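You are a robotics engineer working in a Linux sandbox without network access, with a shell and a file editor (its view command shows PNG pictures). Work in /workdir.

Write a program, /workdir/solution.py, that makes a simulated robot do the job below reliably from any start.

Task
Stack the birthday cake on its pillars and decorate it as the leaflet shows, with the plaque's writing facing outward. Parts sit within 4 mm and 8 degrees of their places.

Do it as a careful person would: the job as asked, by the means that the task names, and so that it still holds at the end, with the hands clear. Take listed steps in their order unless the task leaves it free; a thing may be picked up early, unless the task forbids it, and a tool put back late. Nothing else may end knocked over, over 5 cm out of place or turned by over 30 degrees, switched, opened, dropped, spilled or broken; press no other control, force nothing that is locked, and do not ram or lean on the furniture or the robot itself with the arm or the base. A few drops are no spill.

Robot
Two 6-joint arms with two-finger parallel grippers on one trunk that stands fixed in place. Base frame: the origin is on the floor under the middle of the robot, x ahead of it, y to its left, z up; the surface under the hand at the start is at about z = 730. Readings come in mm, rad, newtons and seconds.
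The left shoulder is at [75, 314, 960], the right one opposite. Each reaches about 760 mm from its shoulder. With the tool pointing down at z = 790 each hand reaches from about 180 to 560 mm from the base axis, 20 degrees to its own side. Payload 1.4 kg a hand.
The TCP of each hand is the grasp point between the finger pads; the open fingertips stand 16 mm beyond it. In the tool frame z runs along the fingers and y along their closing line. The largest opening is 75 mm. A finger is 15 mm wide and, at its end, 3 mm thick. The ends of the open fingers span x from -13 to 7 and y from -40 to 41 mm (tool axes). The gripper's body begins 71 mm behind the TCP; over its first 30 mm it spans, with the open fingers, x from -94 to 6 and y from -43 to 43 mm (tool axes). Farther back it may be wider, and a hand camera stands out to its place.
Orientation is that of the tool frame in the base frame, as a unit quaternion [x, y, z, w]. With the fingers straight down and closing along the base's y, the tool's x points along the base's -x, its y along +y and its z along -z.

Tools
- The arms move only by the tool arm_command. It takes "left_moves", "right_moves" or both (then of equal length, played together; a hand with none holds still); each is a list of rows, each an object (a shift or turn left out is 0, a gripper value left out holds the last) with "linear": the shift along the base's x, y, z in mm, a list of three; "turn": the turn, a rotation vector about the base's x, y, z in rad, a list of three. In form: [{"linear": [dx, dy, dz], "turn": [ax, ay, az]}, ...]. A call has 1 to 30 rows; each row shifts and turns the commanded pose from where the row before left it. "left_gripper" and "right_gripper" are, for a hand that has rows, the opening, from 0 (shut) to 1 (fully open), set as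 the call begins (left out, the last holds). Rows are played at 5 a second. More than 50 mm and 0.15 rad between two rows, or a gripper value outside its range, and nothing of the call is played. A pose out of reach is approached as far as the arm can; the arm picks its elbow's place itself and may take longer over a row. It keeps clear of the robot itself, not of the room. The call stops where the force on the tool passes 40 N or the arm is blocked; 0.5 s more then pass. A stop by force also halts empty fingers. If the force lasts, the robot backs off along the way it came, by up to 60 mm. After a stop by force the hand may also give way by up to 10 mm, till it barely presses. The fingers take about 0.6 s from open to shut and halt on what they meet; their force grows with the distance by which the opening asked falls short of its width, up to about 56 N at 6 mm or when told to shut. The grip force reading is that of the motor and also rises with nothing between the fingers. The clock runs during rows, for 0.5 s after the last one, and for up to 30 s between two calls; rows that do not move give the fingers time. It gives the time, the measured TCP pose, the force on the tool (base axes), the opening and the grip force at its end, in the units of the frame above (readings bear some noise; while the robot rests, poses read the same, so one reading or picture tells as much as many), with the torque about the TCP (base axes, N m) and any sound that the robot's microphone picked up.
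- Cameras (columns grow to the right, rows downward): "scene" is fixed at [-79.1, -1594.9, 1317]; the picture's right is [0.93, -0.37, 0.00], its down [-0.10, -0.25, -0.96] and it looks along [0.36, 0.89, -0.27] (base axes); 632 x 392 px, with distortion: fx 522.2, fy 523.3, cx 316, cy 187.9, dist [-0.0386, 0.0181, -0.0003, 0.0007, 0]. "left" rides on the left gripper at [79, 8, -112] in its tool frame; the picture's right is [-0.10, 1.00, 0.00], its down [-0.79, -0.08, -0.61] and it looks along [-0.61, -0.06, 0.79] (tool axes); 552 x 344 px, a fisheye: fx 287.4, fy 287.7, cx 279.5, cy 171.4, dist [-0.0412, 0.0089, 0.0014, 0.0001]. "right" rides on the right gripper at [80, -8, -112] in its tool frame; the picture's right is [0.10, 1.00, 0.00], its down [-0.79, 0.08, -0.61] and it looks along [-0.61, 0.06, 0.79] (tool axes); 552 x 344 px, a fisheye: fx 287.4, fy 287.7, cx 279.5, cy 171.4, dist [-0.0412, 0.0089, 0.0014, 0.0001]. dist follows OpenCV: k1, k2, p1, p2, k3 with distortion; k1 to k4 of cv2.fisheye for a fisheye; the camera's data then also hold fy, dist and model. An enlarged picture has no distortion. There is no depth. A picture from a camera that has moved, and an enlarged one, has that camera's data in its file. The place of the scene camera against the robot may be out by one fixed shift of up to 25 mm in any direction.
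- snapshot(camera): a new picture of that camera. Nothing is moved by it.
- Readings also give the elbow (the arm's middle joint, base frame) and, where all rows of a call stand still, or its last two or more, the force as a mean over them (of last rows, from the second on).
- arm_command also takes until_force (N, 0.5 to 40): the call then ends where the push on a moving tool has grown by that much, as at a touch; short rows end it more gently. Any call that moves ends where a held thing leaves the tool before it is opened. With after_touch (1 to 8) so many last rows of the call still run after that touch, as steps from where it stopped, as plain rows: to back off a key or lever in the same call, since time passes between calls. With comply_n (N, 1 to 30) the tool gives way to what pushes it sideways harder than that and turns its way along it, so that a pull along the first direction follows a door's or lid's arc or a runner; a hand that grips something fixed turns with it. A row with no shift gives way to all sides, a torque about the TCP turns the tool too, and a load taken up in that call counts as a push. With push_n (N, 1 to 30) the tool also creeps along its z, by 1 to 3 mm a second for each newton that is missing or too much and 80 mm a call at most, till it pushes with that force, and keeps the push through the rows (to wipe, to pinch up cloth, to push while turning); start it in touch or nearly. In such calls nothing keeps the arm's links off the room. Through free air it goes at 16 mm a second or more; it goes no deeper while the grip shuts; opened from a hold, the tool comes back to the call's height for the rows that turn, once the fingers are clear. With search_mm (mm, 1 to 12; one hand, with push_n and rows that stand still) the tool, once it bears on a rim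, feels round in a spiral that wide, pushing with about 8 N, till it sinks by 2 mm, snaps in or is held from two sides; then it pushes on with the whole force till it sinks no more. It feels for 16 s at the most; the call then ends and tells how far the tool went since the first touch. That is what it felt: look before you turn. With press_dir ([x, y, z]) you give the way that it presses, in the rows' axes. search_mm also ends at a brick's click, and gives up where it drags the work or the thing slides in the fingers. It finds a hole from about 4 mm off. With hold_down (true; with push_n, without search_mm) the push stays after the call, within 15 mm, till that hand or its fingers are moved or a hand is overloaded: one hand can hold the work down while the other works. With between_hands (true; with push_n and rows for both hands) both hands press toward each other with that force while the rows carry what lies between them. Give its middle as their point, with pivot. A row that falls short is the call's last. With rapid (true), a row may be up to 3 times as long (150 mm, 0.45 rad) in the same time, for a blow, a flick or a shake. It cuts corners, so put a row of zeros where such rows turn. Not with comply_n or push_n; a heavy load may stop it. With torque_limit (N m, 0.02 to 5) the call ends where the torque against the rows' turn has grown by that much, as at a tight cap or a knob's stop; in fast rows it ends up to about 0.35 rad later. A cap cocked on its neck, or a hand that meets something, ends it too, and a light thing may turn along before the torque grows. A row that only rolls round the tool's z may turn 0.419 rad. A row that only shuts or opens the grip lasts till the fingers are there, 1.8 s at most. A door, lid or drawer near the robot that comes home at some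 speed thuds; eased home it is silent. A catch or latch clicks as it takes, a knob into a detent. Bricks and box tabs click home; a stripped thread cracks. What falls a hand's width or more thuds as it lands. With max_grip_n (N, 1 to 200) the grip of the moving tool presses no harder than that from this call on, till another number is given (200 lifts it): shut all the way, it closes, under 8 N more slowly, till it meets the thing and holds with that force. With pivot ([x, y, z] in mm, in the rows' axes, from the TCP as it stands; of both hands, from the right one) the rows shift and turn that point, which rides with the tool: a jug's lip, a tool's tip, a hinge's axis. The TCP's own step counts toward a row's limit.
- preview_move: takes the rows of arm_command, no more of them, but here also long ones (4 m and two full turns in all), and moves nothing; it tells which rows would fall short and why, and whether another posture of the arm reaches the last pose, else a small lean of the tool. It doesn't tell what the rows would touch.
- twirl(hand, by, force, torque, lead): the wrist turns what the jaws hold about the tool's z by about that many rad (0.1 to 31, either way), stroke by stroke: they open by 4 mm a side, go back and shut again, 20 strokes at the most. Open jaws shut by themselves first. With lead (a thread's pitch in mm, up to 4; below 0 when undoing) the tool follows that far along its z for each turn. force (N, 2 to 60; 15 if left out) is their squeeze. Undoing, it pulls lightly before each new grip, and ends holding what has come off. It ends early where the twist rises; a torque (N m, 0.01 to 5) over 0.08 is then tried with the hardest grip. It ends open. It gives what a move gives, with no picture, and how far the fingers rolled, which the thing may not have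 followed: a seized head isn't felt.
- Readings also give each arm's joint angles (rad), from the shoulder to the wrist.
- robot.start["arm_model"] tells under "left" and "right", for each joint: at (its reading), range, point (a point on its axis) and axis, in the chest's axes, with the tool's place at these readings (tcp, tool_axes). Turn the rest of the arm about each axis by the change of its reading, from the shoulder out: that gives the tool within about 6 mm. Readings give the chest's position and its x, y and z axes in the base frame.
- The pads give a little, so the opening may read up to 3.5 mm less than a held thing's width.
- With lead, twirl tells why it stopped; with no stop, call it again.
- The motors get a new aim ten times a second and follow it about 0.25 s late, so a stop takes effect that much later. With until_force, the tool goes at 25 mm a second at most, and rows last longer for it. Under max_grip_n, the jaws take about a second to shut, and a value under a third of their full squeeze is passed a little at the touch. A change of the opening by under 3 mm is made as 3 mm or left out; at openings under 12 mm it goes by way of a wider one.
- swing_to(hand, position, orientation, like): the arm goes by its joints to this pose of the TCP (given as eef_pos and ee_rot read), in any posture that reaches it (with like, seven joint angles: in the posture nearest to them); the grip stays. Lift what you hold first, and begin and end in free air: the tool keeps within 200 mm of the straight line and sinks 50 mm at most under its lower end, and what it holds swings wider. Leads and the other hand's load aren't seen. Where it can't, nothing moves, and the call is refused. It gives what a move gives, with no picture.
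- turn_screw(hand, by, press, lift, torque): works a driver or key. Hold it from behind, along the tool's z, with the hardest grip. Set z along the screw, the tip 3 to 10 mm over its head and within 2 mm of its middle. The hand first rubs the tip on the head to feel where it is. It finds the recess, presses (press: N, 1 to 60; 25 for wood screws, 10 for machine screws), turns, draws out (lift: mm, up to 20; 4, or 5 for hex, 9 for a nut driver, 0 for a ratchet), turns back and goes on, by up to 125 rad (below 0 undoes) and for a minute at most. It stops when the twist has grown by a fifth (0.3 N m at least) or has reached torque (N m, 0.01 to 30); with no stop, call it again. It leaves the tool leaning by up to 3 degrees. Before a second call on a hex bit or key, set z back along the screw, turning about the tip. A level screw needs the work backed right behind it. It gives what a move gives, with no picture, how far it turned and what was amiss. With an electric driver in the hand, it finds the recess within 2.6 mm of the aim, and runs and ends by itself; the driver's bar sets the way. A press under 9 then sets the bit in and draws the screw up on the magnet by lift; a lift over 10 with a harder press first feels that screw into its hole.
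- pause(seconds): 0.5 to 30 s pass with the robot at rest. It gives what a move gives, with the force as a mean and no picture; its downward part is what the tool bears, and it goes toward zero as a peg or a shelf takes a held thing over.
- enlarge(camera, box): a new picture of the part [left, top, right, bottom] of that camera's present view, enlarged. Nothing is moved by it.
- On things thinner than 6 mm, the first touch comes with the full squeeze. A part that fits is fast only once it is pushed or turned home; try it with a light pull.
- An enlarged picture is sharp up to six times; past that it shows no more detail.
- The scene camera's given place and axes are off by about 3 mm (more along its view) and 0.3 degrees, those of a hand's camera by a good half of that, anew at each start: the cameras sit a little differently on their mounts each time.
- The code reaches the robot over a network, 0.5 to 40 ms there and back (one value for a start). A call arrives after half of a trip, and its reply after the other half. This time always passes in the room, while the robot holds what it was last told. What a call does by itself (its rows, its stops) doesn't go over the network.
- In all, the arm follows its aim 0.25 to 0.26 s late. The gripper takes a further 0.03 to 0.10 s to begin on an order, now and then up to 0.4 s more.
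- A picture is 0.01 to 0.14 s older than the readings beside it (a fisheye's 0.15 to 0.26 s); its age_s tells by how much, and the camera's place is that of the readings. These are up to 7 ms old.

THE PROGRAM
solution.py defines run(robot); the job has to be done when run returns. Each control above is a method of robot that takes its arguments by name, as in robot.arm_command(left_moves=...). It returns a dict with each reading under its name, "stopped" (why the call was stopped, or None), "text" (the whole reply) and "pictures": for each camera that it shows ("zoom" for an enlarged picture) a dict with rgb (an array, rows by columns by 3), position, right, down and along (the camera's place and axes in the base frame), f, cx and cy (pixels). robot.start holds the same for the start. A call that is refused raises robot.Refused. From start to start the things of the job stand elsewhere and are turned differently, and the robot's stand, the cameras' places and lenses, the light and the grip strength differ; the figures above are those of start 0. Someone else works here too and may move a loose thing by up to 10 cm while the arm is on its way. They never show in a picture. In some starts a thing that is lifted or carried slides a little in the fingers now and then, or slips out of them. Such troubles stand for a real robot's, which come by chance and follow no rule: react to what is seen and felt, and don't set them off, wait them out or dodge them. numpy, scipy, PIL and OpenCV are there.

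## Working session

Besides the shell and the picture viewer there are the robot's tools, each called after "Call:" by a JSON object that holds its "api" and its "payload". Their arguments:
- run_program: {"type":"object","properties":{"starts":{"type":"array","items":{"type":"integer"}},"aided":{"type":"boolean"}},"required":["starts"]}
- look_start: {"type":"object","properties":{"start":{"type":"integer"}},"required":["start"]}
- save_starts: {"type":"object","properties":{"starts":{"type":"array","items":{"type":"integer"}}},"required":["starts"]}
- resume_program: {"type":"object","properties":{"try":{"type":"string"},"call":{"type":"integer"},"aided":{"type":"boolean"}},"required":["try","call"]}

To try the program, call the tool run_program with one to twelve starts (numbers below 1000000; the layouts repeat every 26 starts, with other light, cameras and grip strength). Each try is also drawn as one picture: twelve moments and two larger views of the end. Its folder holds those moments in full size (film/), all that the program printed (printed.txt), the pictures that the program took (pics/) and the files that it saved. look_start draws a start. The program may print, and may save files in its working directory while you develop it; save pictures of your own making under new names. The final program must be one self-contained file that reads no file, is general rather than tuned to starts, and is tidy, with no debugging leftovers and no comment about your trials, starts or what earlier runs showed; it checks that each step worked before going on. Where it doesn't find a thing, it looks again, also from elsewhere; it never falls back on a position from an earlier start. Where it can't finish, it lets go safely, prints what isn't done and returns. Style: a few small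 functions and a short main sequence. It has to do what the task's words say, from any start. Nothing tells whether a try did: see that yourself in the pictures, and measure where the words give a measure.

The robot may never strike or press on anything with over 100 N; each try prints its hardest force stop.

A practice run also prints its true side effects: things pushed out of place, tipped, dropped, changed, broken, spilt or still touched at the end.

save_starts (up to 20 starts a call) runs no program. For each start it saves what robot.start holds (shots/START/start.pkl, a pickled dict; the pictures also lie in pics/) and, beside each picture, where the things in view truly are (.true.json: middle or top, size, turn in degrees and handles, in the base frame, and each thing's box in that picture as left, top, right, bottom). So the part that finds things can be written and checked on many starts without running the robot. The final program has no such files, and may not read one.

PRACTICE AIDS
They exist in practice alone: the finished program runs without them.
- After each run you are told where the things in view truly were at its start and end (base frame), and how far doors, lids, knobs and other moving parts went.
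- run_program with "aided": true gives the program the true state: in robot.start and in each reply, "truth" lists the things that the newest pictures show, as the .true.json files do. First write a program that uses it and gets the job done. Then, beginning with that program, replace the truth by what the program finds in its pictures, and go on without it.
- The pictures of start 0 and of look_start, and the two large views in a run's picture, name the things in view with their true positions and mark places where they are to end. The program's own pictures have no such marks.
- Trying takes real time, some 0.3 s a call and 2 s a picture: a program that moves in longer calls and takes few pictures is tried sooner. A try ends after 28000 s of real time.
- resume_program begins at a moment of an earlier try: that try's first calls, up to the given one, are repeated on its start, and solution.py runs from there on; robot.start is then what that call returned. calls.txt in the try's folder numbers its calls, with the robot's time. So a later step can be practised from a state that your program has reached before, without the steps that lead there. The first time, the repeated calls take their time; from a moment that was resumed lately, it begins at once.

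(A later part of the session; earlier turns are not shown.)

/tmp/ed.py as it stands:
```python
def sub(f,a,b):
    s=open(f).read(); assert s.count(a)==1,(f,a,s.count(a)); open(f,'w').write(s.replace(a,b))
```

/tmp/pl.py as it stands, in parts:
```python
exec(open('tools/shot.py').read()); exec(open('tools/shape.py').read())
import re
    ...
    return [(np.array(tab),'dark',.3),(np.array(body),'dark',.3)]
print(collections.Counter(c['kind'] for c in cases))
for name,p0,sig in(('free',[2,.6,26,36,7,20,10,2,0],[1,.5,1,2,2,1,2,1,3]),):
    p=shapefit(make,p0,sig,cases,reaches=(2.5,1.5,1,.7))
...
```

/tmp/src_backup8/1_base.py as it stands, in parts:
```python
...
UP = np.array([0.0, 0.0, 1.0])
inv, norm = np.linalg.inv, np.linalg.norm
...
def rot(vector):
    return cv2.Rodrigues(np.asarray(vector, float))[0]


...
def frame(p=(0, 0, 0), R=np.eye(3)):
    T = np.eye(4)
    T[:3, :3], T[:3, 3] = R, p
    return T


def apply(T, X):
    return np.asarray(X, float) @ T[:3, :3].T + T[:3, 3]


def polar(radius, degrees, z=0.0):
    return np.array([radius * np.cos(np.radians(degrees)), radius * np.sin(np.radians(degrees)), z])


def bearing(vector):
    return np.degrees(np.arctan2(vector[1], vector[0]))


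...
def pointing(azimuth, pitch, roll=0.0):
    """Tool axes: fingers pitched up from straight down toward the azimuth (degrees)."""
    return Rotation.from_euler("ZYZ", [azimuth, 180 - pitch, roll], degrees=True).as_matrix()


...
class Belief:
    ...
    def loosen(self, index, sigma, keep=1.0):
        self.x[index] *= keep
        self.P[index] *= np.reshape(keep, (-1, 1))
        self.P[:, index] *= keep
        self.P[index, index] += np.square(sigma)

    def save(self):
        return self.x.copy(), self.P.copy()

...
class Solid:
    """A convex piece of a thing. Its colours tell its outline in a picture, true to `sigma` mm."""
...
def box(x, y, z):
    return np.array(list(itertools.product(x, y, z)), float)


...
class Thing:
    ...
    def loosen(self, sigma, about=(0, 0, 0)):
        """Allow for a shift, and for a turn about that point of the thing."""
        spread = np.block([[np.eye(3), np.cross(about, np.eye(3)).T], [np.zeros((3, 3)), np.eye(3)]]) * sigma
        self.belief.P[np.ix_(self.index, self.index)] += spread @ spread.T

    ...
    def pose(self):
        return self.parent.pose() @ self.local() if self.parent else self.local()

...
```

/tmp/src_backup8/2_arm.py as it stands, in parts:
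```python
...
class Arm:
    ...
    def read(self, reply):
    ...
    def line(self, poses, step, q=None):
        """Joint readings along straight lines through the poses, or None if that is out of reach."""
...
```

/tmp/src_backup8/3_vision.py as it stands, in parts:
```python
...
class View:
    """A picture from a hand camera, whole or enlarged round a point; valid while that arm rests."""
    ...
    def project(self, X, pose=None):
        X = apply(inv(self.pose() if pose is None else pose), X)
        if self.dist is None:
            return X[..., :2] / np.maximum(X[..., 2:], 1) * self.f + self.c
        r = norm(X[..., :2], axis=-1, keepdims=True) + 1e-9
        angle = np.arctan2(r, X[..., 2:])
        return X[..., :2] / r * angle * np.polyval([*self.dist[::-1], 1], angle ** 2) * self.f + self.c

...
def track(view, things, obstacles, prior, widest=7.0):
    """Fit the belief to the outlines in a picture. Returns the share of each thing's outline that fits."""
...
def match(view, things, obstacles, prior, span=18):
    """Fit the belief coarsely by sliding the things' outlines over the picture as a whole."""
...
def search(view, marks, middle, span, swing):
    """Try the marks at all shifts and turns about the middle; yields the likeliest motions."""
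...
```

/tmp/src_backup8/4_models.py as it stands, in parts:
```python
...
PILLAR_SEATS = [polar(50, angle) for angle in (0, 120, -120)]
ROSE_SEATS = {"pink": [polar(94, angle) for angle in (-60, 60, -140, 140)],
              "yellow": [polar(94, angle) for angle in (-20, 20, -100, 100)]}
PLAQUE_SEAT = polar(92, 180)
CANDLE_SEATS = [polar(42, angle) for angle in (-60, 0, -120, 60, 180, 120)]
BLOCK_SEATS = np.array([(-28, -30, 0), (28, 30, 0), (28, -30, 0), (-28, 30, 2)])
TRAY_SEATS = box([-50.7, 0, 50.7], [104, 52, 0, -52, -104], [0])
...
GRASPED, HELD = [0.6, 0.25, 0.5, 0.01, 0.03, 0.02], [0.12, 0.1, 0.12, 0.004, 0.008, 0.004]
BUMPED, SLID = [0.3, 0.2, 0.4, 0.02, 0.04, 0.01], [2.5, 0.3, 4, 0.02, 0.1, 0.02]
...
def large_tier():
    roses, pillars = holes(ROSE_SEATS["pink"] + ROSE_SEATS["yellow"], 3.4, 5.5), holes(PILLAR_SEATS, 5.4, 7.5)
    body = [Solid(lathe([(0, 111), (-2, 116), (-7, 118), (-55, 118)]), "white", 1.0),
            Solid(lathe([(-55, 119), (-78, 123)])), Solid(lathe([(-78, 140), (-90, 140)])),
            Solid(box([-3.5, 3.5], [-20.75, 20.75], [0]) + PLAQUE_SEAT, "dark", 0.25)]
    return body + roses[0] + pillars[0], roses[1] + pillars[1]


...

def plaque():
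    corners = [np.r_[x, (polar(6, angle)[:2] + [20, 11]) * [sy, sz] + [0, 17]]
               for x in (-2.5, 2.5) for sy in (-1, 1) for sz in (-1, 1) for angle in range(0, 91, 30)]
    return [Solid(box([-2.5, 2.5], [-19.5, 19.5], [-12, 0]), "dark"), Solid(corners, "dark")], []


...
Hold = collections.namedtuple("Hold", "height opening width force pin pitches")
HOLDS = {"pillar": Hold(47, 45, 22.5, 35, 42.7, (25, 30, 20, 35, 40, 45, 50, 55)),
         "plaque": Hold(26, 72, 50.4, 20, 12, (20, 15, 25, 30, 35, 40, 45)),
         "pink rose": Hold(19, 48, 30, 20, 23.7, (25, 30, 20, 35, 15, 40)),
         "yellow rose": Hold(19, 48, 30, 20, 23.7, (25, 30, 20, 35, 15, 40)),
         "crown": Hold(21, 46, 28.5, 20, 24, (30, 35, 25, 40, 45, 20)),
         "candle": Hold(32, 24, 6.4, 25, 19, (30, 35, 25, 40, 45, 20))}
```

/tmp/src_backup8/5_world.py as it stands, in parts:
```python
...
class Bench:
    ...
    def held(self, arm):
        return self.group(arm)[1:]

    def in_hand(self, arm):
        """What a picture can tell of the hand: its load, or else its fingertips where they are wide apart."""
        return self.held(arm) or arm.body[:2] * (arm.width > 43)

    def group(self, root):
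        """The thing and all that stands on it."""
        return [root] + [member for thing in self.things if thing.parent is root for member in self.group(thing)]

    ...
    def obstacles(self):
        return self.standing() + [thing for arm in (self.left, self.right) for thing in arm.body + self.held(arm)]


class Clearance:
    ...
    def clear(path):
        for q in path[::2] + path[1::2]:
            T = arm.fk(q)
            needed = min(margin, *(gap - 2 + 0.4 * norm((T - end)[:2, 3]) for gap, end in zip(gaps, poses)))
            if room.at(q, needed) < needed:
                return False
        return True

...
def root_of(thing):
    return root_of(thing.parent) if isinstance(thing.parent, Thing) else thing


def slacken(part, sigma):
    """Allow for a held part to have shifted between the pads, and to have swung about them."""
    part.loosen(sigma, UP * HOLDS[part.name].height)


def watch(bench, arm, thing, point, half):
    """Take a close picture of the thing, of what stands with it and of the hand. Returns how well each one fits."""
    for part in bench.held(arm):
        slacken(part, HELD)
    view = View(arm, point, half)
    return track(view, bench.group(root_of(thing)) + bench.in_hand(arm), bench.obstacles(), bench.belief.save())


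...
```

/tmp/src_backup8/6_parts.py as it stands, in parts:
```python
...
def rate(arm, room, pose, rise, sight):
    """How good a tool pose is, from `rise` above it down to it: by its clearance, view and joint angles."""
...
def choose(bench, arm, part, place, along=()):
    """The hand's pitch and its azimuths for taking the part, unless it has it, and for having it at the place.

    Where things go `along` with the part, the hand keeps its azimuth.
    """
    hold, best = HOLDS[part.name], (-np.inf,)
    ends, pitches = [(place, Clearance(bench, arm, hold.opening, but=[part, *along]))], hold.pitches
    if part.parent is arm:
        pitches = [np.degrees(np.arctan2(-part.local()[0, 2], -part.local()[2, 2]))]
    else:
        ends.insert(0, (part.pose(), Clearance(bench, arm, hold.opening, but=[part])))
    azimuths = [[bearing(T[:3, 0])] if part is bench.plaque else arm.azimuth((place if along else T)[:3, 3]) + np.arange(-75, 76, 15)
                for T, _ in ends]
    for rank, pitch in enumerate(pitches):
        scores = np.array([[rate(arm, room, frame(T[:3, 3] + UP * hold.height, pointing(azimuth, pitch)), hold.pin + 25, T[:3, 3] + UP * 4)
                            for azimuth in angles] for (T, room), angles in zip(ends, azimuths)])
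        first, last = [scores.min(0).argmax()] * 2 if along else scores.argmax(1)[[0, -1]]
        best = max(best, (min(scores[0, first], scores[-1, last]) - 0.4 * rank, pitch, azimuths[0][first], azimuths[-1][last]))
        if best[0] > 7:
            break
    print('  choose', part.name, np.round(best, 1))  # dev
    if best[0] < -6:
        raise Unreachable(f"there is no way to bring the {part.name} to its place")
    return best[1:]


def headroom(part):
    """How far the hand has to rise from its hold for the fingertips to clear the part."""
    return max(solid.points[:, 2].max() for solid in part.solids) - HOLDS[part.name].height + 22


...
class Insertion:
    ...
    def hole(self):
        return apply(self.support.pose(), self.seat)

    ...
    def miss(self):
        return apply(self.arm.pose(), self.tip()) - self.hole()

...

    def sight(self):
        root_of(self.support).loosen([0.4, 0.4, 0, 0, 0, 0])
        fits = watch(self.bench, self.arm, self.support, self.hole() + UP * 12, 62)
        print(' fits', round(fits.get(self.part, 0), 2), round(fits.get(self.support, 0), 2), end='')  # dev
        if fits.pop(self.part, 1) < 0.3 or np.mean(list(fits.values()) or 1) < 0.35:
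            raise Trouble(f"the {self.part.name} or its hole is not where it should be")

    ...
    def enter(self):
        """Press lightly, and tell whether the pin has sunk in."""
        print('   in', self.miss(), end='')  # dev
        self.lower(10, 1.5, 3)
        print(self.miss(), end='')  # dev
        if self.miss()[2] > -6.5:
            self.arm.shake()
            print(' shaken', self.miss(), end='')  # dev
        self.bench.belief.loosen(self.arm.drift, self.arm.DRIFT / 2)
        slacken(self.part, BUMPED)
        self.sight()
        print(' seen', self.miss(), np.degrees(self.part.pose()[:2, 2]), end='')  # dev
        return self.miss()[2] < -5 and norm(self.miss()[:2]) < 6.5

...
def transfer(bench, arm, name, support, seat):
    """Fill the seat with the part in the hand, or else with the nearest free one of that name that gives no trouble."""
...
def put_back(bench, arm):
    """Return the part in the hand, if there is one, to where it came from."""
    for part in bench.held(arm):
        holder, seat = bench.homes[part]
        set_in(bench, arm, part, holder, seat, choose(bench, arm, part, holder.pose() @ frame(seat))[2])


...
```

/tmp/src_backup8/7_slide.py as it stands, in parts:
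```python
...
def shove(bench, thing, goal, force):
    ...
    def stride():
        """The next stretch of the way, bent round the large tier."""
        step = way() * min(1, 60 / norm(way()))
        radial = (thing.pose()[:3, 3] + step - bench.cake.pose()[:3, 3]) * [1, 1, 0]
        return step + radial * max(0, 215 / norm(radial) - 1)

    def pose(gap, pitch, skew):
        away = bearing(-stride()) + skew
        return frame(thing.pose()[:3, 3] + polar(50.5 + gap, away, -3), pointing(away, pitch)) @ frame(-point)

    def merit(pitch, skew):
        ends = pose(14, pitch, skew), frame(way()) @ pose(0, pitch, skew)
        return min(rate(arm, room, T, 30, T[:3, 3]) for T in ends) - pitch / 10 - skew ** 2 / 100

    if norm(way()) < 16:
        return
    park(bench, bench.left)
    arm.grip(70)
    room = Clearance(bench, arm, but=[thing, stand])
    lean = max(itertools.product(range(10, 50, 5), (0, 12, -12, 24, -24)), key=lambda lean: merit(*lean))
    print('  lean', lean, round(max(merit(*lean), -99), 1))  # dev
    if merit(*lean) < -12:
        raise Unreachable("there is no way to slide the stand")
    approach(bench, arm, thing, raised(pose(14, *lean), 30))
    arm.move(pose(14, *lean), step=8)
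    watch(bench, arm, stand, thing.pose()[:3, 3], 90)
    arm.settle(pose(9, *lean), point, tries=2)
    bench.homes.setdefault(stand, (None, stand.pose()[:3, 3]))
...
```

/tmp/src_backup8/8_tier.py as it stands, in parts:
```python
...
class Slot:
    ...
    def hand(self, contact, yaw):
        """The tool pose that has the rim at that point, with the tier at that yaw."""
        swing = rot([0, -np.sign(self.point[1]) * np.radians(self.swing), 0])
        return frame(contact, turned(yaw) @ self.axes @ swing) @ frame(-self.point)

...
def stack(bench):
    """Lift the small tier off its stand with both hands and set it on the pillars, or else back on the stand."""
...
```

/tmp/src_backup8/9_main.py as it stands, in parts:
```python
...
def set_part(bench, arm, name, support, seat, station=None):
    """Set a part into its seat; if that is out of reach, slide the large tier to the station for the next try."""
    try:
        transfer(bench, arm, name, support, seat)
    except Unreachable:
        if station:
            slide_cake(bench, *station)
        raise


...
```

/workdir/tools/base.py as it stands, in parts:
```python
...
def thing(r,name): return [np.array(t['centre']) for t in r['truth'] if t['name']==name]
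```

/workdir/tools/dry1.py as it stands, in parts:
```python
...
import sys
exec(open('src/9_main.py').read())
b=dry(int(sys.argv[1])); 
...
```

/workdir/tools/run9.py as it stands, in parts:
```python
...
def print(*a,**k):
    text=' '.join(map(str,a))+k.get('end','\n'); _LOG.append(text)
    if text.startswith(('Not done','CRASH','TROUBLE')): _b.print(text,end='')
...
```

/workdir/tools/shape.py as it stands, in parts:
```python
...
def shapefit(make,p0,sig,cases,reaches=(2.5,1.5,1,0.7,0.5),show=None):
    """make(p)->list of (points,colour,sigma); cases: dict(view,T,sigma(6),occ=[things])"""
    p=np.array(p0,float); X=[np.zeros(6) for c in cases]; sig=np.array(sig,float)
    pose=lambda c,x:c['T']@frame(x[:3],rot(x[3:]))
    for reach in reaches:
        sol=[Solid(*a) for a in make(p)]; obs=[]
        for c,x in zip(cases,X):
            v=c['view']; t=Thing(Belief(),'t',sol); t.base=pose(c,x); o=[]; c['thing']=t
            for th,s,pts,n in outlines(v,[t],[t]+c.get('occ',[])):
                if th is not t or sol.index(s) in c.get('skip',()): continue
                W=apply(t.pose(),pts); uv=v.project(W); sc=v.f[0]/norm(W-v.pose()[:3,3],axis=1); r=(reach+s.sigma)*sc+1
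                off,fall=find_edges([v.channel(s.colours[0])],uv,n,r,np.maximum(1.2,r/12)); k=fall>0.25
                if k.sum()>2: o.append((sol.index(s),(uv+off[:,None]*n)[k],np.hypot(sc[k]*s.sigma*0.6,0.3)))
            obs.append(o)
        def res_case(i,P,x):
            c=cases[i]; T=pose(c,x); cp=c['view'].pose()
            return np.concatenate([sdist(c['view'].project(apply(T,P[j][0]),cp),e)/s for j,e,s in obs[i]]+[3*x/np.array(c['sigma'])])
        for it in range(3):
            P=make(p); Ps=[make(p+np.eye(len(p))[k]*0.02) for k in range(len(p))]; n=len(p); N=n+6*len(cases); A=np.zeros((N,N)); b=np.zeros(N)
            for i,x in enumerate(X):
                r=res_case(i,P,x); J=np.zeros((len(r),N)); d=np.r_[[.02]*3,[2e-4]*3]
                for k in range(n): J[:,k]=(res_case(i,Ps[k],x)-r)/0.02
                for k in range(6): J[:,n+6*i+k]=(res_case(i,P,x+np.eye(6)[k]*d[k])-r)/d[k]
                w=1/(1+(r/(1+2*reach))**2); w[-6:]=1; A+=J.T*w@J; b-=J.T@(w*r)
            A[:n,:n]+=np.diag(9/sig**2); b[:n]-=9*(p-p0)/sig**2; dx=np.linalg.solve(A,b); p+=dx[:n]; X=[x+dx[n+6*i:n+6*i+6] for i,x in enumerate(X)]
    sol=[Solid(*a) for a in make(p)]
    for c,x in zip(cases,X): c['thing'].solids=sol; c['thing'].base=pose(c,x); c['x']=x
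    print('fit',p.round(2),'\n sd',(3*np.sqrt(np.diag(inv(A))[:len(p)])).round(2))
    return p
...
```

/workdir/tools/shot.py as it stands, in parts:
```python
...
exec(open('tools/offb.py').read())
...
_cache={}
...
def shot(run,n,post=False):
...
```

View /tmp/m1.png

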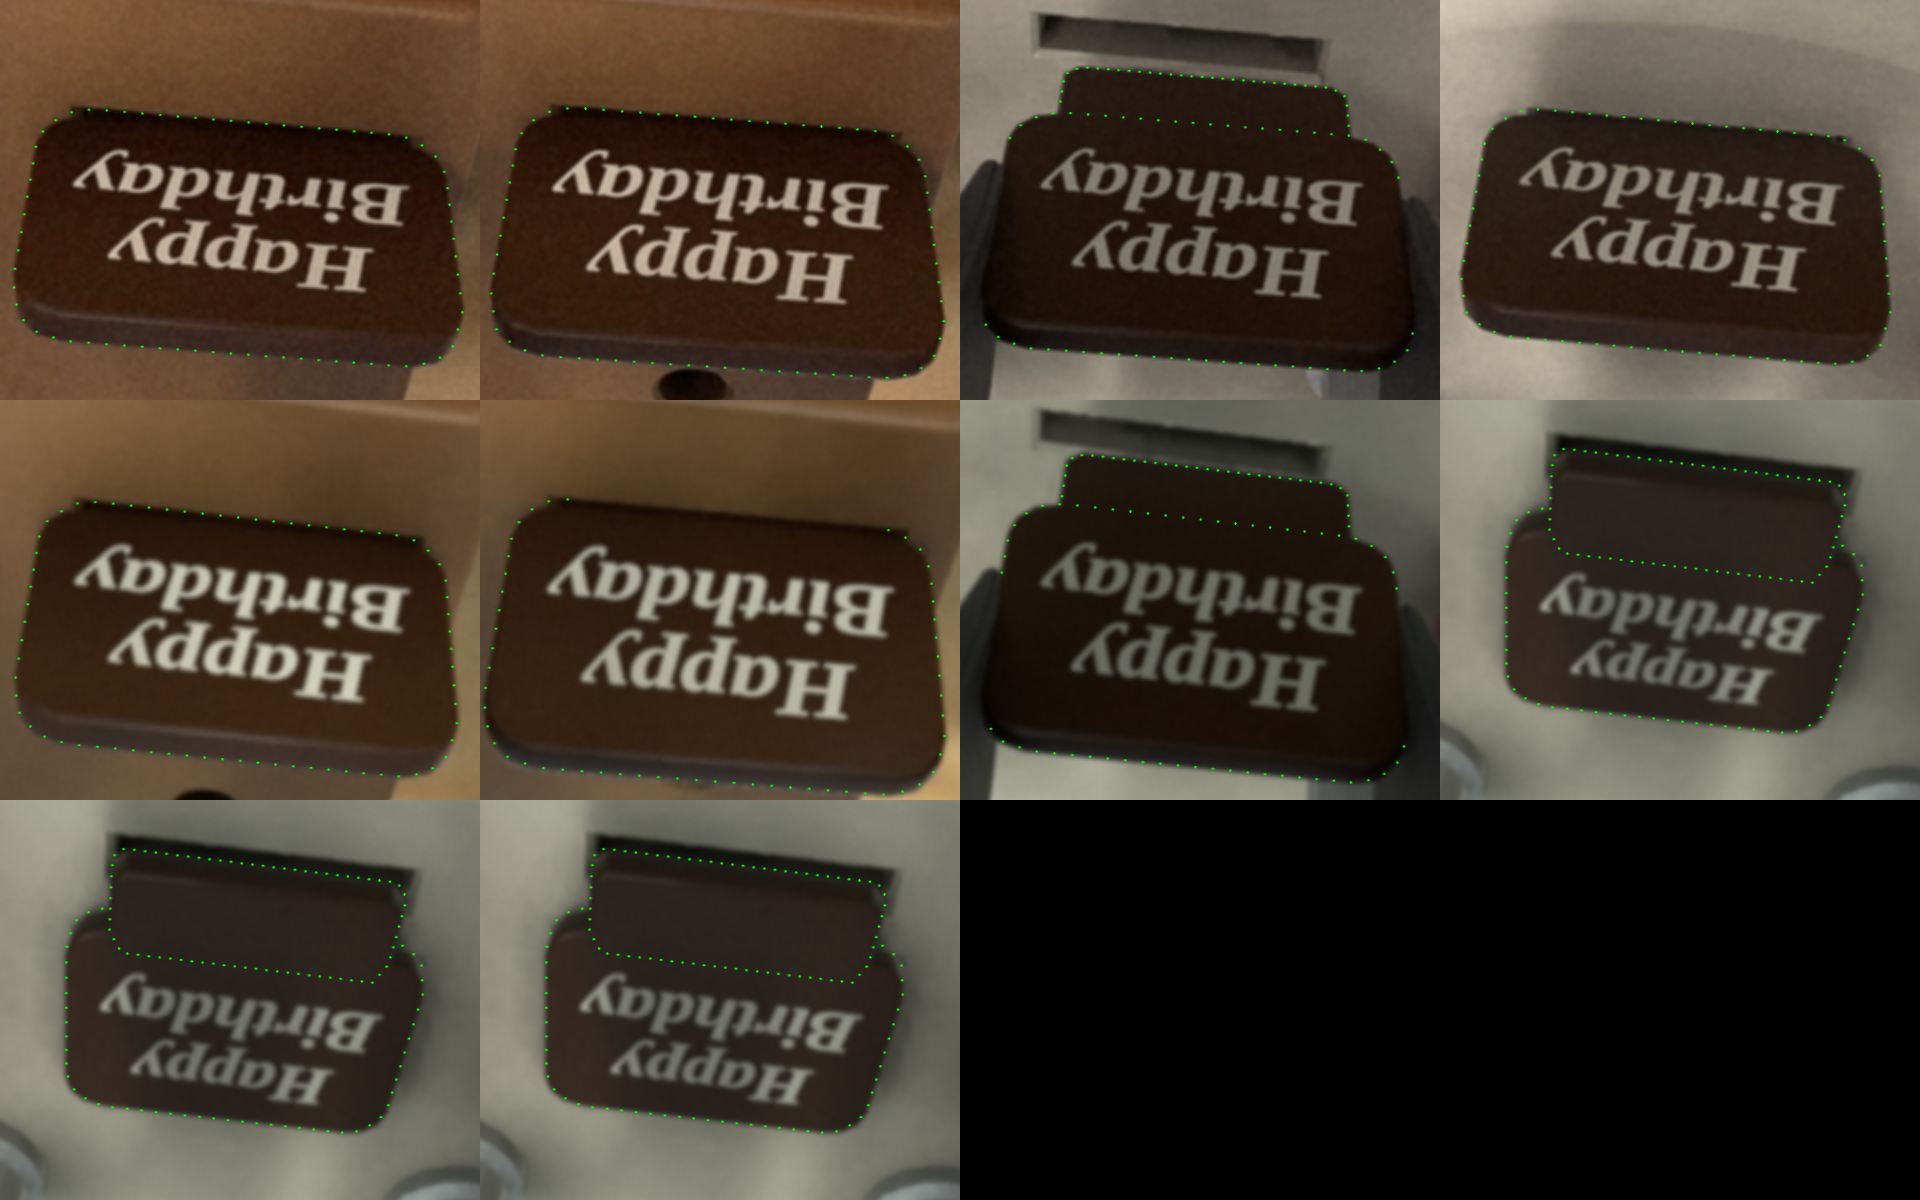

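```bash
cd /workdir && export OMP_NUM_THREADS=1; python3 - <<'E'
s=open('tools/shape.py').read()
s=s.replace("k=fall>0.25","k=(fall>0.25)&c.get('keep',lambda j,p:True)(sol.index(s),pts)")
open('tools/shape.py','w').write(s)
s=open('/tmp/pl.py').read()
s=s.replace("print(collections","""for c in cases: c['keep']=lambda j,p:(p[:,2]<-1) if j==0 else (np.abs(p[:,1])>22)|(p[:,2]>10)
print(collections""")
s=s.replace("(('free',[2,.6,26,36,7,20,10,2,0],[1,.5,1,2,2,1,2,1,3]),)","(('a',[2.5,.4,26,36,7,20,10,2,0],[.01,.01,1,2,2,1,2,1,3]),('b',[2.5,.01,26,36,7,20,10,2,0],[.01,.001,1,2,2,1,2,1,3]))")
open('/tmp/pl.py','w').write(s)
E
time python3 /tmp/pl.py
```

```text
Counter({'block': 18, 'held': 14, 'cake': 8, 'fallen': 3})
fit [ 2.5   0.4  25.71 35.54  5.78 19.61 10.17  1.8   0.52] 
 sd [0.01 0.01 0.08 0.24 0.14 0.09 0.25 0.2  0.49]
block [-0.31 -0.04  0.42 -0.26 -0.13 -0.21] [0.34 0.14 0.37 0.15 0.2  0.14]
cake [ 0.24 -0.37 -0.67  0.37 -0.47 -0.17] [0.28 0.39 0.49 0.09 0.22 0.37]
fallen [0.23 0.32 1.21 0.52 0.17 0.02] [0. 0. 0. 0. 0. 0.]
held [-0.34  0.22 -2.35  0.04  0.41 -0.19] [1.17 0.32 1.79 0.67 2.94 0.44]
fit [ 2.5   0.01 25.63 34.79  5.56 19.57 10.48  1.92  0.99] 
 sd [0.01 0.   0.08 0.25 0.14 0.1  0.26 0.19 0.49]
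block [-0.21 -0.06  0.42 -0.24 -0.4  -0.2 ] [0.34 0.15 0.36 0.15 0.2  0.15]
cake [ 0.35 -0.39 -0.66  0.37 -0.86 -0.16] [0.28 0.4  0.48 0.09 0.2  0.37]
fallen [0.18 0.26 1.   0.46 0.14 0.  ] [0. 0. 0. 0. 0. 0.]
held [-0.18  0.19 -2.41 -0.05  0.23 -0.27] [1.   0.31 1.37 0.6  2.34 0.35]
real	1m17.754s
user	1m9.675s
sys	0m2.283s
```

```bash
cd /workdir && export OMP_NUM_THREADS=1; cat /tmp/ed.py; python3 - <<'E'
exec(open('/tmp/ed.py').read())
f='src/4_models.py'
sub(f,"""    corners = [np.r_[x, (polar(6, angle)[:2] + [20, 11]) * [sy, sz] + [0, 17]]
               for x in (-2.5, 2.5) for sy in (-1, 1) for sz in (-1, 1) for angle in range(0, 91, 30)]
    return [Solid(box([-2.5, 2.5], [-19.5, 19.5], [-12, 0]), "dark"), Solid(corners, "dark")], []
""","""    faces = -2.3, 2.3
    tab = np.r_[box(faces, [-19.6, 19.6], [-8.2, 0]), box(faces, [-17.8, 17.8], [-10.1])]
    body = [np.r_[x, (polar(5.7, angle)[:2] + [20, 11.9]) * [sy, sz] + [0, 17.6]]
            for x, sy, sz in box(faces, [-1, 1], [-1, 1]) for angle in range(0, 91, 30)]
    return [Solid(tab, "dark"), Solid(body, "dark")], []
""")
sub(f,"(-28, 30, 2)","(-28.3, 30, 1)")
sub(f,"Hold(26, 72, 50.4, 20, 12, (20, 15, 25, 30, 35, 40, 45))","Hold(27, 72, 50.4, 20, 10, (20, 15, 25, 30, 35, 40, 45))")
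E
cat > /tmp/en.py <<'E'
exec(open('tools/shot.py').read())
import re
only=sys.argv[1]=='plaque'
for run in sys.argv[2:]:
    txt=open(f'runs/{run}/log.txt').read()
    for m in re.finditer(r'   in [^\n]*?\[(\d+)\] fits[^\n]*',txt):
        n=int(m.group(1)); out=[]
        for mode in (0,1):
            b,v,th=shot(run,n); p=b.held(v.arm)[0]
            if only and p is not b.plaque: break
            if p is b.plaque: p.base=p.base@frame([-0.3,0,-1])
            sup=b.tier if p.name in('crown','candle') else b.cake
            seats=np.array(PILLAR_SEATS+ROSE_SEATS['pink']+ROSE_SEATS['yellow']+[PLAQUE_SEAT] if sup is b.cake else CANDLE_SEATS+[np.zeros(3)])
            tip=lambda: apply(inv(sup.pose())@p.pose(),-UP*HOLDS[p.name].pin)
            seat=seats[norm((seats-tip())[:,:2],axis=1).argmin()]; t0=tip()-seat
            if mode: b.belief.loosen(v.arm.drift,v.arm.DRIFT*0.5)
            prior=b.belief.save(); ob=b.obstacles()
            if mode: match(v,[t for t in th if t is not p],ob,prior,6)
            f=track(v,th,ob,prior)
            out.append(f"{tip()-seat} {np.degrees(p.pose()[:2,2]).round(1)} p{f.pop(p,-1):.2f} s{f.get(sup,-1):.2f} m{np.mean(list(f.values())):.2f}")
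        if out: print(run,n,p.name,t0.round(1),' | '.join(out),flush=True)
    _cache.clear()
E
sed -i 's/^import re$/import re; np.set_printoptions(precision=1)/' /tmp/en.py
(python3 /tmp/en.py plaque 049_start103 048_start99 049_start95 049_start90 049_start105 049_start108 048_start94 > /tmp/e1.txt 2>&1 &  python3 /tmp/en.py plaque 046_start82 046_start79 046_start84 048_start92 048_start93 048_start97 048_start101 045_start78 045_start79 > /tmp/e2.txt 2>&1; wait); cat /tmp/e1.txt /tmp/e2.txt
```

```text
def sub(f,a,b):
    s=open(f).read(); assert s.count(a)==1,(f,a,s.count(a)); open(f,'w').write(s.replace(a,b))
049_start103 115 plaque [-1.8 -0.3 -5.7] [-0.2 -2.2 -6.5] [0.  0.6] p0.74 s0.12 m0.60 | [-0.9 -0.4 -1.4] [ 2. -0.] p0.83 s0.28 m0.91
048_start99 110 plaque [-1.2 -0.8 -4.6] [-1.3 -1.  -1.3] [1.1 0.1] p0.82 s0.28 m0.87 | [-1.6 -1.  -1.2] [1.2 0.1] p0.82 s0.27 m0.88
048_start99 113 plaque [ 1.1  0.1 -8.8] [-1.  -0.  -9.2] [ 4.1 -0.2] p0.59 s0.76 m0.91 | [-1.  -0.1 -9.2] [ 4.1 -0.2] p0.59 s0.73 m0.91
049_start95 110 plaque [ 1.1  0.1 -5.4] [ 1.7 -0.7 -4.6] [-0.1  0.4] p0.72 s0.63 m0.94 | [ 1.7 -0.7 -4.6] [-0.   0.4] p0.72 s0.62 m0.94
049_start90 117 plaque [ 1.2 -0.9 -9. ] [-2.5 -0.5 -9.8] [5.8 0.7] p0.83 s0.67 m0.94 | [-2.5 -0.5 -9.8] [5.8 0.7] p0.83 s0.67 m0.94
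049_start105 114 plaque [ 0.6 -0.6 -9.1] [ -2.3  -0.1 -10. ] [5.4 0.1] p0.87 s0.61 m0.93 | [ -2.3  -0.1 -10. ] [5.4 0.1] p0.87 s0.61 m0.93
049_start108 112 plaque [-1.   0.  -9.2] [-2.7 -0.3 -9. ] [ 3.8 -0.4] p0.77 s0.52 m0.89 | [-2.7 -0.3 -9. ] [ 3.8 -0.4] p0.77 s0.54 m0.89
048_start94 111 plaque [ 1.2  0.6 -5.9] [ 1.7  1.3 -5.8] [-1.1 -0.7] p0.67 s0.67 m0.93 | [ 1.7  1.3 -5.8] [-1.1 -0.7] p0.67 s0.67 m0.93
046_start82 122 plaque [ 0.4 -0.  -8.2] [-3.9  0.6 -7.6] [ 6.  -1.3] p0.83 s0.28 m0.85 | [-3.9  0.6 -7.6] [ 6.  -1.3] p0.83 s0.31 m0.86
046_start79 119 plaque [  0.6  -0.7 -10.8] [ -0.9  -0.4 -11.1] [ 3.5 -0.4] p0.89 s0.78 m0.93 | [ -0.9  -0.4 -11.1] [ 3.5 -0.4] p0.89 s0.76 m0.93
046_start84 131 plaque [  0.5  -0.4 -10. ] [ -1.1  -0.5 -11.1] [ 3.7 -0.3] p0.84 s0.61 m0.88 | [ -1.1  -0.5 -11.1] [ 3.7 -0.3] p0.84 s0.61 m0.89
048_start92 118 plaque [ -0.   -0.2 -10.2] [ -1.4  -0.4 -10.9] [4.2 0.2] p0.88 s0.67 m0.91 | [ -1.4  -0.4 -10.9] [4.2 0.2] p0.88 s0.68 m0.90
048_start93 120 plaque [  1.3  -0.3 -10.5] [ -1.6  -0.4 -10.3] [4.3 0.2] p0.85 s0.68 m0.92 | [ -1.6  -0.3 -10.3] [ 4.3 -0. ] p0.88 s0.67 m0.92
048_start97 114 plaque [ -0.1   0.2 -10.3] [ -1.   -0.5 -11.5] [4.4 0.4] p0.93 s0.64 m0.93 | [ -1.   -0.5 -11.5] [4.5 0.4] p0.93 s0.66 m0.93
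048_start101 111 plaque [ 0.  -1.1 -7. ] [ 0.3  0.4 -7.4] [ 0.6 -1.3] p0.72 s0.66 m0.89 | [ 0.3  0.4 -7.4] [ 0.6 -1.3] p0.72 s0.67 m0.89
Traceback (most recent call last):
  File "/tmp/en.py", line 19, in <module>
    f=track(v,th,ob,prior)
  File "<string>", line 591, in track
  File "<string>", line 559, in outlines
  File "<string>", line 525, in hidden
  File "<string>", line 199, in pose
  File "<string>", line 195, in local
IndexError: index 228 is out of bounds for axis 0 with size 228
```

```bash
cd /workdir && export OMP_NUM_THREADS=1; python3 - <<'E'
exec(open('/tmp/ed.py').read())
f='src/4_models.py'
sub(f,"""def plaque():
    faces = -2.3, 2.3
""",'''def plaque():
    """Its tab, its body, and a cover for the seam between them, which is no outline."""
    faces = -2.3, 2.3
''')
sub(f,"""Solid(body, "dark")], []""","""Solid(body, "dark"), Solid(box([-4.8, 4.8], [-19.6, 19.6], [0, 3]))], []""")
E
(python3 /tmp/en.py plaque 049_start103 048_start99 049_start95 049_start90 049_start105 049_start108 048_start94 > /tmp/e1.txt 2>&1 &  python3 /tmp/en.py plaque 046_start82 046_start79 046_start84 048_start92 048_start93 048_start97 048_start101 046_start85 046_start87 > /tmp/e2.txt 2>&1; wait); cat /tmp/e1.txt /tmp/e2.txt
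```

```text
049_start103 115 plaque [-1.8 -0.3 -5.7] [-0.  -2.  -6.9] [-0.3  0.5] p1.00 s0.12 m0.60 | [-0.9 -0.3 -1.4] [ 2.1 -0. ] p1.00 s0.28 m0.91
048_start99 110 plaque [-1.2 -0.8 -4.6] [-1.4 -0.9 -1.3] [1.2 0. ] p1.00 s0.28 m0.87 | [-1.7 -1.  -1.2] [1.2 0. ] p1.00 s0.27 m0.87
048_start99 113 plaque [ 1.1  0.1 -8.8] [ 1.3 -0.4 -9.2] [0.8 0.1] p1.00 s0.76 m0.91 | [ 1.3 -0.4 -9.2] [0.8 0.1] p1.00 s0.76 m0.91
049_start95 110 plaque [ 1.1  0.1 -5.4] [ 1.2 -0.6 -4.5] [0.6 0.2] p1.00 s0.61 m0.94 | [ 1.2 -0.6 -4.5] [0.6 0.2] p1.00 s0.61 m0.94
049_start90 117 plaque [ 1.2 -0.9 -9. ] [ 0.8 -0.4 -9.7] [0.9 0.4] p1.00 s0.66 m0.94 | [ 0.8 -0.4 -9.7] [0.9 0.4] p1.00 s0.66 m0.94
049_start105 114 plaque [ 0.6 -0.6 -9.1] [  0.9  -0.5 -10. ] [0.6 0.2] p1.00 s0.62 m0.93 | [  0.9  -0.5 -10. ] [0.6 0.2] p1.00 s0.61 m0.93
049_start108 112 plaque [-1.   0.  -9.2] [ 0.4 -0.4 -9.6] [ 0.4 -0.2] p1.00 s0.54 m0.89 | [ 0.4 -0.4 -9.6] [ 0.4 -0.2] p1.00 s0.52 m0.89
048_start94 111 plaque [ 1.2  0.6 -5.9] [ 0.9  1.2 -5.7] [-0.  -0.5] p1.00 s0.67 m0.93 | [ 0.9  1.2 -5.7] [-0.  -0.5] p1.00 s0.65 m0.93
046_start82 122 plaque [ 0.4 -0.  -8.2] [ 0.3  0.1 -7.6] [-0.  -0.6] p1.00 s0.65 m0.91 | [ 0.3  0.1 -7.7] [-0.  -0.6] p1.00 s0.65 m0.91
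046_start79 119 plaque [  0.6  -0.7 -10.8] [  1.2  -0.6 -11. ] [ 0.4 -0.3] p1.00 s0.76 m0.93 | [  1.2  -0.5 -11. ] [ 0.4 -0.4] p1.00 s0.75 m0.92
046_start84 131 plaque [  0.5  -0.4 -10. ] [  1.2  -0.5 -11. ] [ 0.4 -0.1] p1.00 s0.60 m0.88 | [  1.2  -0.5 -11. ] [ 0.4 -0.1] p1.00 s0.60 m0.88
048_start92 118 plaque [ -0.   -0.2 -10.2] [  1.   -0.5 -11. ] [1.  0.1] p1.00 s0.67 m0.91 | [  1.   -0.5 -11. ] [1.  0.1] p1.00 s0.67 m0.90
048_start93 120 plaque [  1.3  -0.3 -10.5] [  1.3  -0.6 -10.2] [0.1 0.2] p1.00 s0.68 m0.93 | [  1.4  -0.6 -10.2] [0.1 0.2] p1.00 s0.67 m0.92
048_start97 114 plaque [ -0.1   0.2 -10.3] [  1.2  -0.7 -11.3] [1.  0.5] p1.00 s0.61 m0.93 | [  1.2  -0.7 -11.3] [1.  0.4] p1.00 s0.62 m0.93
048_start101 111 plaque [ 0.  -1.1 -7. ] [ 1.  -0.2 -7.5] [-0.2 -0.4] p1.00 s0.65 m0.88 | [ 1.1 -0.2 -7.5] [-0.2 -0.4] p1.00 s0.63 m0.89
046_start85 128 plaque [  0.9  -0.2 -10.8] [  1.   -0.7 -10.8] [0.7 0.4] p1.00 s0.59 m0.89 | [  1.   -0.7 -10.7] [0.7 0.4] p1.00 s0.62 m0.90
046_start87 127 plaque [  0.7   0.1 -10. ] [  1.   -0.2 -10.3] [ 0.4 -0. ] p1.00 s0.67 m0.91 | [  1.   -0.2 -10.3] [ 0.4 -0. ] p1.00 s0.65 m0.91
```

```bash
cd /workdir && export OMP_NUM_THREADS=1; cat > /tmp/a.py <<'E'
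exec(open('tools/shot.py').read())
import re
ims=[]; s=16
for run in ['049_start103','049_start90','049_start95','049_start105','049_start108','048_start92','048_start93','048_start94']:
    txt=open(f'runs/{run}/log.txt').read(); txt=txt[txt.index('STEP the plaque\n'):]
    n=int(re.search(r'\[(\d+)\]  refit',txt).group(1))+1
    b,v,th=shot(run,n); track(v,[t for t in th if t is not b.plaque],b.obstacles(),b.belief.save()); T=b.cake.pose()@frame(PLAQUE_SEAT)
    ys,xs=np.meshgrid(np.arange(26,-26,-1/s),np.arange(8,-8,-1/s))
    uv=v.project(apply(T,np.stack([xs,ys,0*xs],-1))).astype(np.float32)
    im=cv2.remap(v.rgb[...,::-1].copy(),uv[...,0],uv[...,1],cv2.INTER_CUBIC); im=np.clip(im*(200/np.percentile(im,90)),0,255).astype(np.uint8)
    for x in (-3.5,0,3.5): cv2.line(im,(0,int((8-x)*s)),(60,int((8-x)*s)),(0,0,255)); cv2.line(im,(52*s-60,int((8-x)*s)),(52*s,int((8-x)*s)),(0,0,255))
    for y in (-20.75,20.75): cv2.line(im,(int((26-y)*s),16*s-50),(int((26-y)*s),16*s),(0,0,255))
    ims.append(im); _cache.clear()
cv2.imwrite('/tmp/m1.png',np.vstack([np.hstack(ims[k:k+2]) for k in range(0,8,2)]))
E
python3 /tmp/a.py
```

```text
(no output)
```

View /tmp/m1.png

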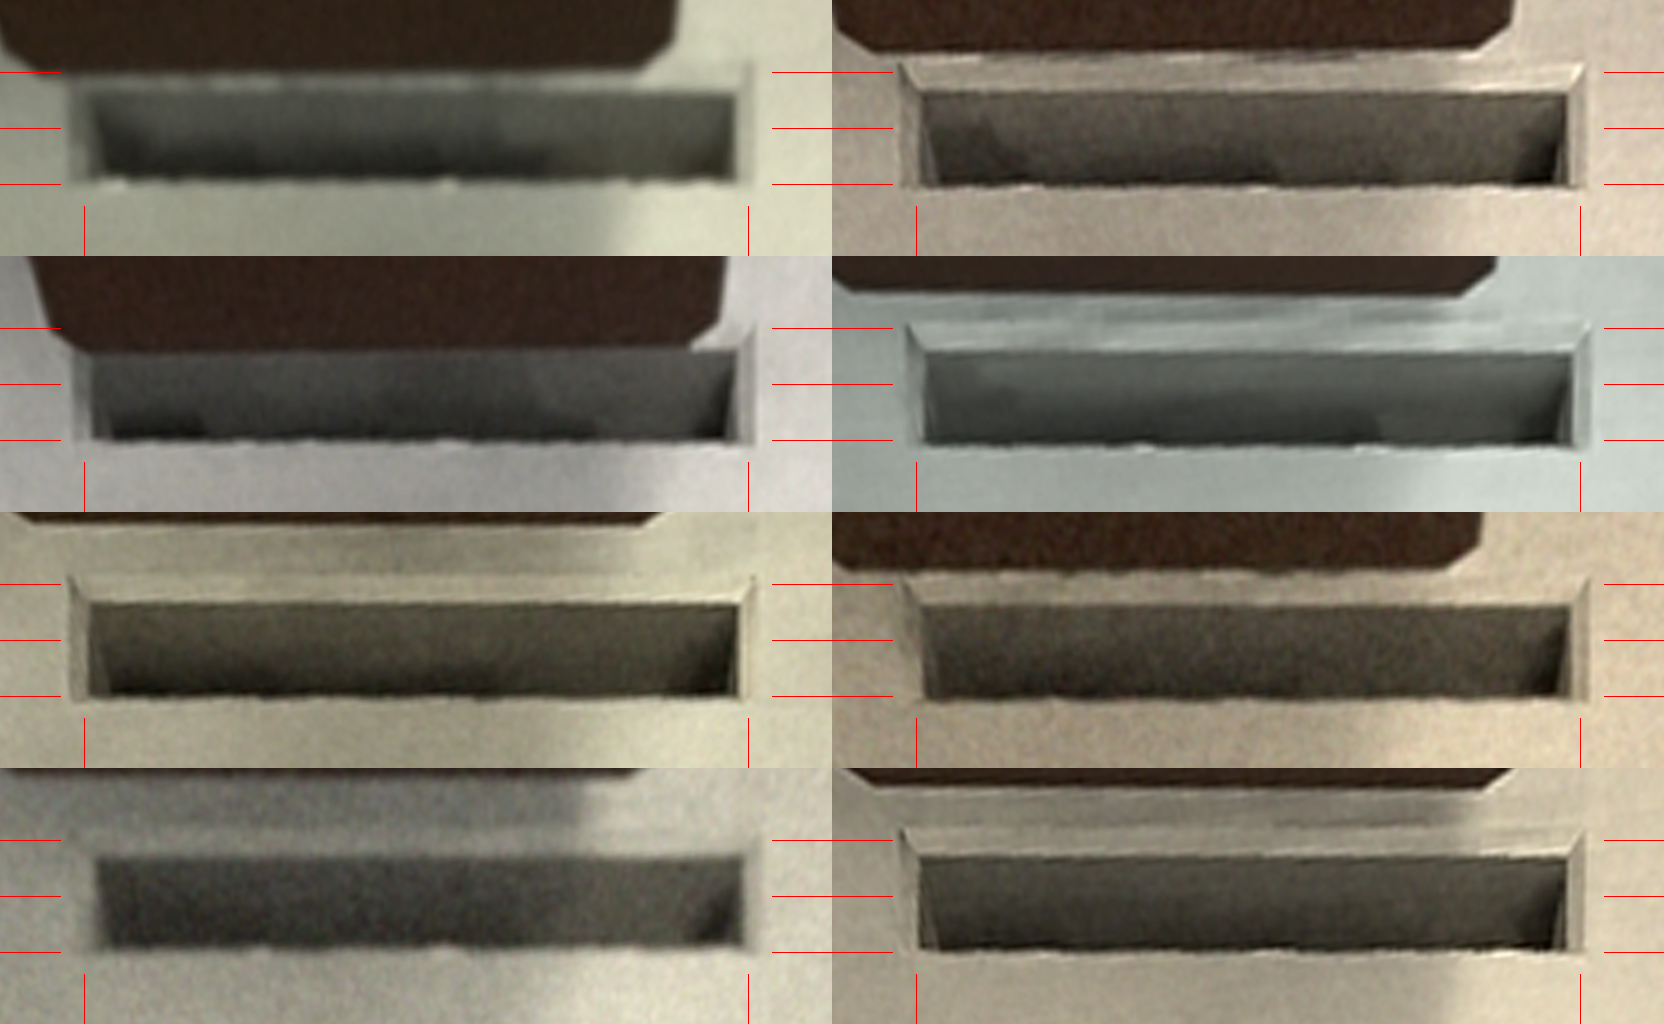

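```bash
cd /workdir && export OMP_NUM_THREADS=1; python3 - <<'E'
exec(open('/tmp/ed.py').read())
f='src/4_models.py'
sub(f,"PLAQUE_SEAT = polar(92, 180)","PLAQUE_SEAT = polar(91.5, 180)")
sub(f,"box([-3.5, 3.5], [-20.75, 20.75], [0])","box([-4.1, 1.8], [-20.4, 20.4], [0])")
f='src/5_world.py'
sub(f,'''def watch(bench, arm, thing, point, half):
    """Take a close picture of the thing, of what stands with it and of the hand. Returns how well each one fits."""
    for part in bench.held(arm):
        slacken(part, HELD)
    view = View(arm, point, half)
    return track(view, bench.group(root_of(thing)) + bench.in_hand(arm), bench.obstacles(), bench.belief.save())
''','''def watch(bench, arm, thing, point, half, doubt=0):
    """Take a close picture of the thing, of what stands with it and of the hand. Returns how well each one fits.

    `doubt` is how far (mm) the thing may be from its believed place, if that is too far for tracking alone.
    """
    for part in bench.held(arm):
        slacken(part, HELD)
    view, group, prior = View(arm, point, half), bench.group(root_of(thing)), bench.belief.save()
    if doubt:
        match(view, group, bench.obstacles(), prior, doubt)
    return track(view, group + bench.in_hand(arm), bench.obstacles(), prior)
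''')
f='src/6_parts.py'
sub(f,"    def sight(self):","    def sight(self, doubt=0):")
sub(f,"self.hole() + UP * 12, 62)","self.hole() + UP * 12, 62, doubt)")
sub(f,"""        if fits.pop(self.part, 1) < 0.3 or np.mean(list(fits.values()) or 1) < 0.35:""",
"""        if fits.pop(self.part, 1) < 0.3 or fits.get(self.support, 1) < 0.2 or np.mean(list(fits.values()) or 1) < 0.35:""")
sub(f,"""        self.bench.belief.loosen(self.arm.drift, self.arm.DRIFT / 2)
        slacken(self.part, BUMPED)
        self.sight()
""","""        self.bench.belief.loosen(self.arm.drift, 0.7 * self.arm.DRIFT)
        slacken(self.part, BUMPED)
        self.sight(doubt=6)
""")
sub(f,"return self.miss()[2] < -5 and","return -self.miss()[2] > min(5, self.pin / 3) and")
sub(f,"""    hold, best = HOLDS[part.name], (-np.inf,)
""","""    hold, best = HOLDS[part.name], (-np.inf,)
    rise = max(hold.pin, headroom(part)) + 25
""")
sub(f,"pointing(azimuth, pitch)), hold.pin + 25, T[:3, 3] + UP * 4)","pointing(azimuth, pitch)), rise, T[:3, 3] + UP * 4)")
f='src/9_main.py'
sub(f,'''    """Set a part into its seat; if that is out of reach, slide the large tier to the station for the next try."""
    try:
        transfer(bench, arm, name, support, seat)
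    except Unreachable:
        if station:
''','''    """Set a part into its seat. If that is out of reach, the next try gets a new grasp and the large tier at the station."""
    try:
        transfer(bench, arm, name, support, seat)
    except Unreachable:
        put_back(bench, arm)
        if station:
''')
f='src/7_slide.py'
sub(f,'''    def pose(gap, pitch, skew):
        away = bearing(-stride()) + skew
        return frame(thing.pose()[:3, 3] + polar(50.5 + gap, away, -3), pointing(away, pitch)) @ frame(-point)

    def merit(pitch, skew):
        ends = pose(14, pitch, skew), frame(way()) @ pose(0, pitch, skew)
        return min(rate(arm, room, T, 30, T[:3, 3]) for T in ends) - pitch / 10 - skew ** 2 / 100
''','''    def pose(gap, pitch, skew, list_):
        away = bearing(-stride()) + skew
        axes = rot(polar(np.radians(list_), away)) @ pointing(away, pitch)
        return frame(thing.pose()[:3, 3] + polar(50.5 + gap, away, -3), axes) @ frame(-point)

    def merit(pitch, skew, list_):
        ends = pose(14, pitch, skew, list_), frame(way()) @ pose(0, pitch, skew, list_)
        return min(rate(arm, room, T, 30, T[:3, 3]) for T in ends) - pitch / 10 - skew ** 2 / 100 - abs(list_)
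'''.replace('list_','heel'))
sub(f,"itertools.product(range(10, 50, 5), (0, 12, -12, 24, -24))","itertools.product(range(10, 50, 5), (0, 12, -12, 24, -24), (0, 4, -4, 8, -8))")
E
ls runs/006_start8; grep -h -o "lean.*" runs/04[6-9]*/log.txt | tr '\n' ';'; echo; awk '/^STEP drawing the cake nearer by pillar 3/,/^STEP pink rose 1/' runs/049_start108/log.txt | cut -c1-200;  awk '/^STEP yellow rose 1/,/^STEP yellow rose 2/' runs/049_start108/log.txt | cut -c1-200; for k in "pink rose" "yellow rose" pillar crown candle; do echo $k; grep -h "choose $k" runs/04[6-9]*/log.txt | sed 's/.*\[ *\([-0-9.inf]*\) .*/\1/' | sort -n | head -12 | tr '\n' ' '; echo; done
```

```text
calls.txt
film
film.png
pics
printed.txt
solution.py
lean (40, 0) 7.4;lean (10, 0) 6.4;lean (10, 0) -1.4;lean (10, 0) -0.9;lean (45, 0) 6.0;lean (35, 12) 4.3;lean (10, -12) -19.6;lean (10, -12) 0.5;lean (10, 12) 6.9;lean (25, 0) 7.4;lean (10, -12) 3.0;lean (40, 0) 5.0;lean (45, 0) 6.9;lean (10, -12) 0.2;lean (10, 0) -99;lean (10, 0) -0.7;lean (35, 0) 7.9;lean (15, 0) 8.2;lean (10, -12) 2.6;lean (35, 0) 7.5;lean (10, 0) 8.1;lean (20, 0) 5.2;lean (10, 0) -99;lean (10, 0) -99;lean (10, 0) -99;lean (10, 0) -99;lean (10, 0) -99;lean (10, 0) -99;lean (10, 0) -99;lean (45, 0) 6.7;lean (10, -12) 7.0;lean (10, 0) -28.6;lean (15, 0) -4.7;lean (10, 24) 3.2;lean (20, 0) 8.4;lean (45, 24) -1.0;lean (15, 0) 5.5;lean (30, 12) 4.3;lean (20, 0) 7.5;lean (10, 0) 7.8;lean (25, 0) 7.0;
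STEP drawing the cake nearer by pillar 3
  choose pillar [ 9.3 25.  31.8 31.8]
[39][40] fit 0.85[41] fit 0.86  grasp err [-0.1 -0.1 -0.7] width 22.1 cam [-3.4 -0.   2.5]
[42]   drag [-100.  -30.    0.] [-56.8 -22.   -0. ] [-8.1 -2.2  0.3] [401. -76.   0.] [406.  -72.9] 0
[43]   drag [-45. -10.   0.] [-44.1 -14.8  -0. ] [-8.1 -1.3 -1.3] [362. -85.  -3.] [364.5 -83.9] -4
[44]  left 0.82 [-0.1 -0.  -0.5] [ 0.  -0.2 -0. ]
MARK drawing_the_cake_nearer_by_pillar_3 351.0
STEP pink rose 1
STEP yellow rose 1
  choose yellow rose [ -8.7  30.   -1.4 -62.2]
  choose pillar [11.7 25.  34.8 34.8]
[74][75] fit 0.86[76] fit 0.86  grasp err [0.8 0.  0.6] width 22.9 cam [-3.4 -0.1  2.5]
[77]   drag [-30.  45.   0.] [-29.2  39.9   0. ] [-3.7  6.7 -1.9] [339. -45.  -3.] [343.5 -46.2] -3
[78]  left 0.81 [-0.1  0.2  0. ] [ 0.3 -0.2 -0.1]
TROUBLE Unreachable('there is no way to bring the yellow rose to its place')
  choose yellow rose [  1.9  25.   -1.4 -61. ]
[79][80] fit 1.0[81] fit 0.99  grasp err [ 0.2  0.2 -0.3] width 29.8 cam [ 4.6  1.1 -5. ]
[82][82][82][82][82][82][82]  refit [112. 100.  90.  99.  54.  79.] [ 0.1  0.6  0.1 -0.5  0.2  0.1]
[83] fits 0.87 1.0   hover [-1.6 -0.9] 9.7 -> [-0.4  0.4] 10.2
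   in [-0.6  0.3 -0.7][ -1.3   1.5 -19.1][84] fits 0.9 1.0 seen [ -1.8   1.8 -20.2] [ 1.  -1.2]   down [-1.4  0.8 -3.8]   pushed [-1.6  0.2 -4.8] [-0.3  0.5 -3.5]
[85]  left 0.98 [-0.  -0.1 -0.7] [ 1. -0.  0.]
MARK yellow_rose_1 753.8
STEP yellow rose 2
pink rose
-inf -inf -inf -inf -inf -inf 0.8 1.7 2.2 3.1 3.8 4. 
yellow rose
-9.7 -8.7 -0.1 1.1 1.1 1.4 1.4 1.9 1.9 1.9 2.2 2.4 
pillar
4.5 5.3 7. 7. 7. 7.1 7.1 7.1 7.2 7.2 7.3 7.3 
crown
8.6 8.7 8.9 9. 9.1 9.2 9.2 9.2 9.3 9.5 9.5 9.5 
candle
7.7 8.1 8.3 9.7 9.8 9.8 9.8 9.8 10. 10.1 10.4 10.8 
```

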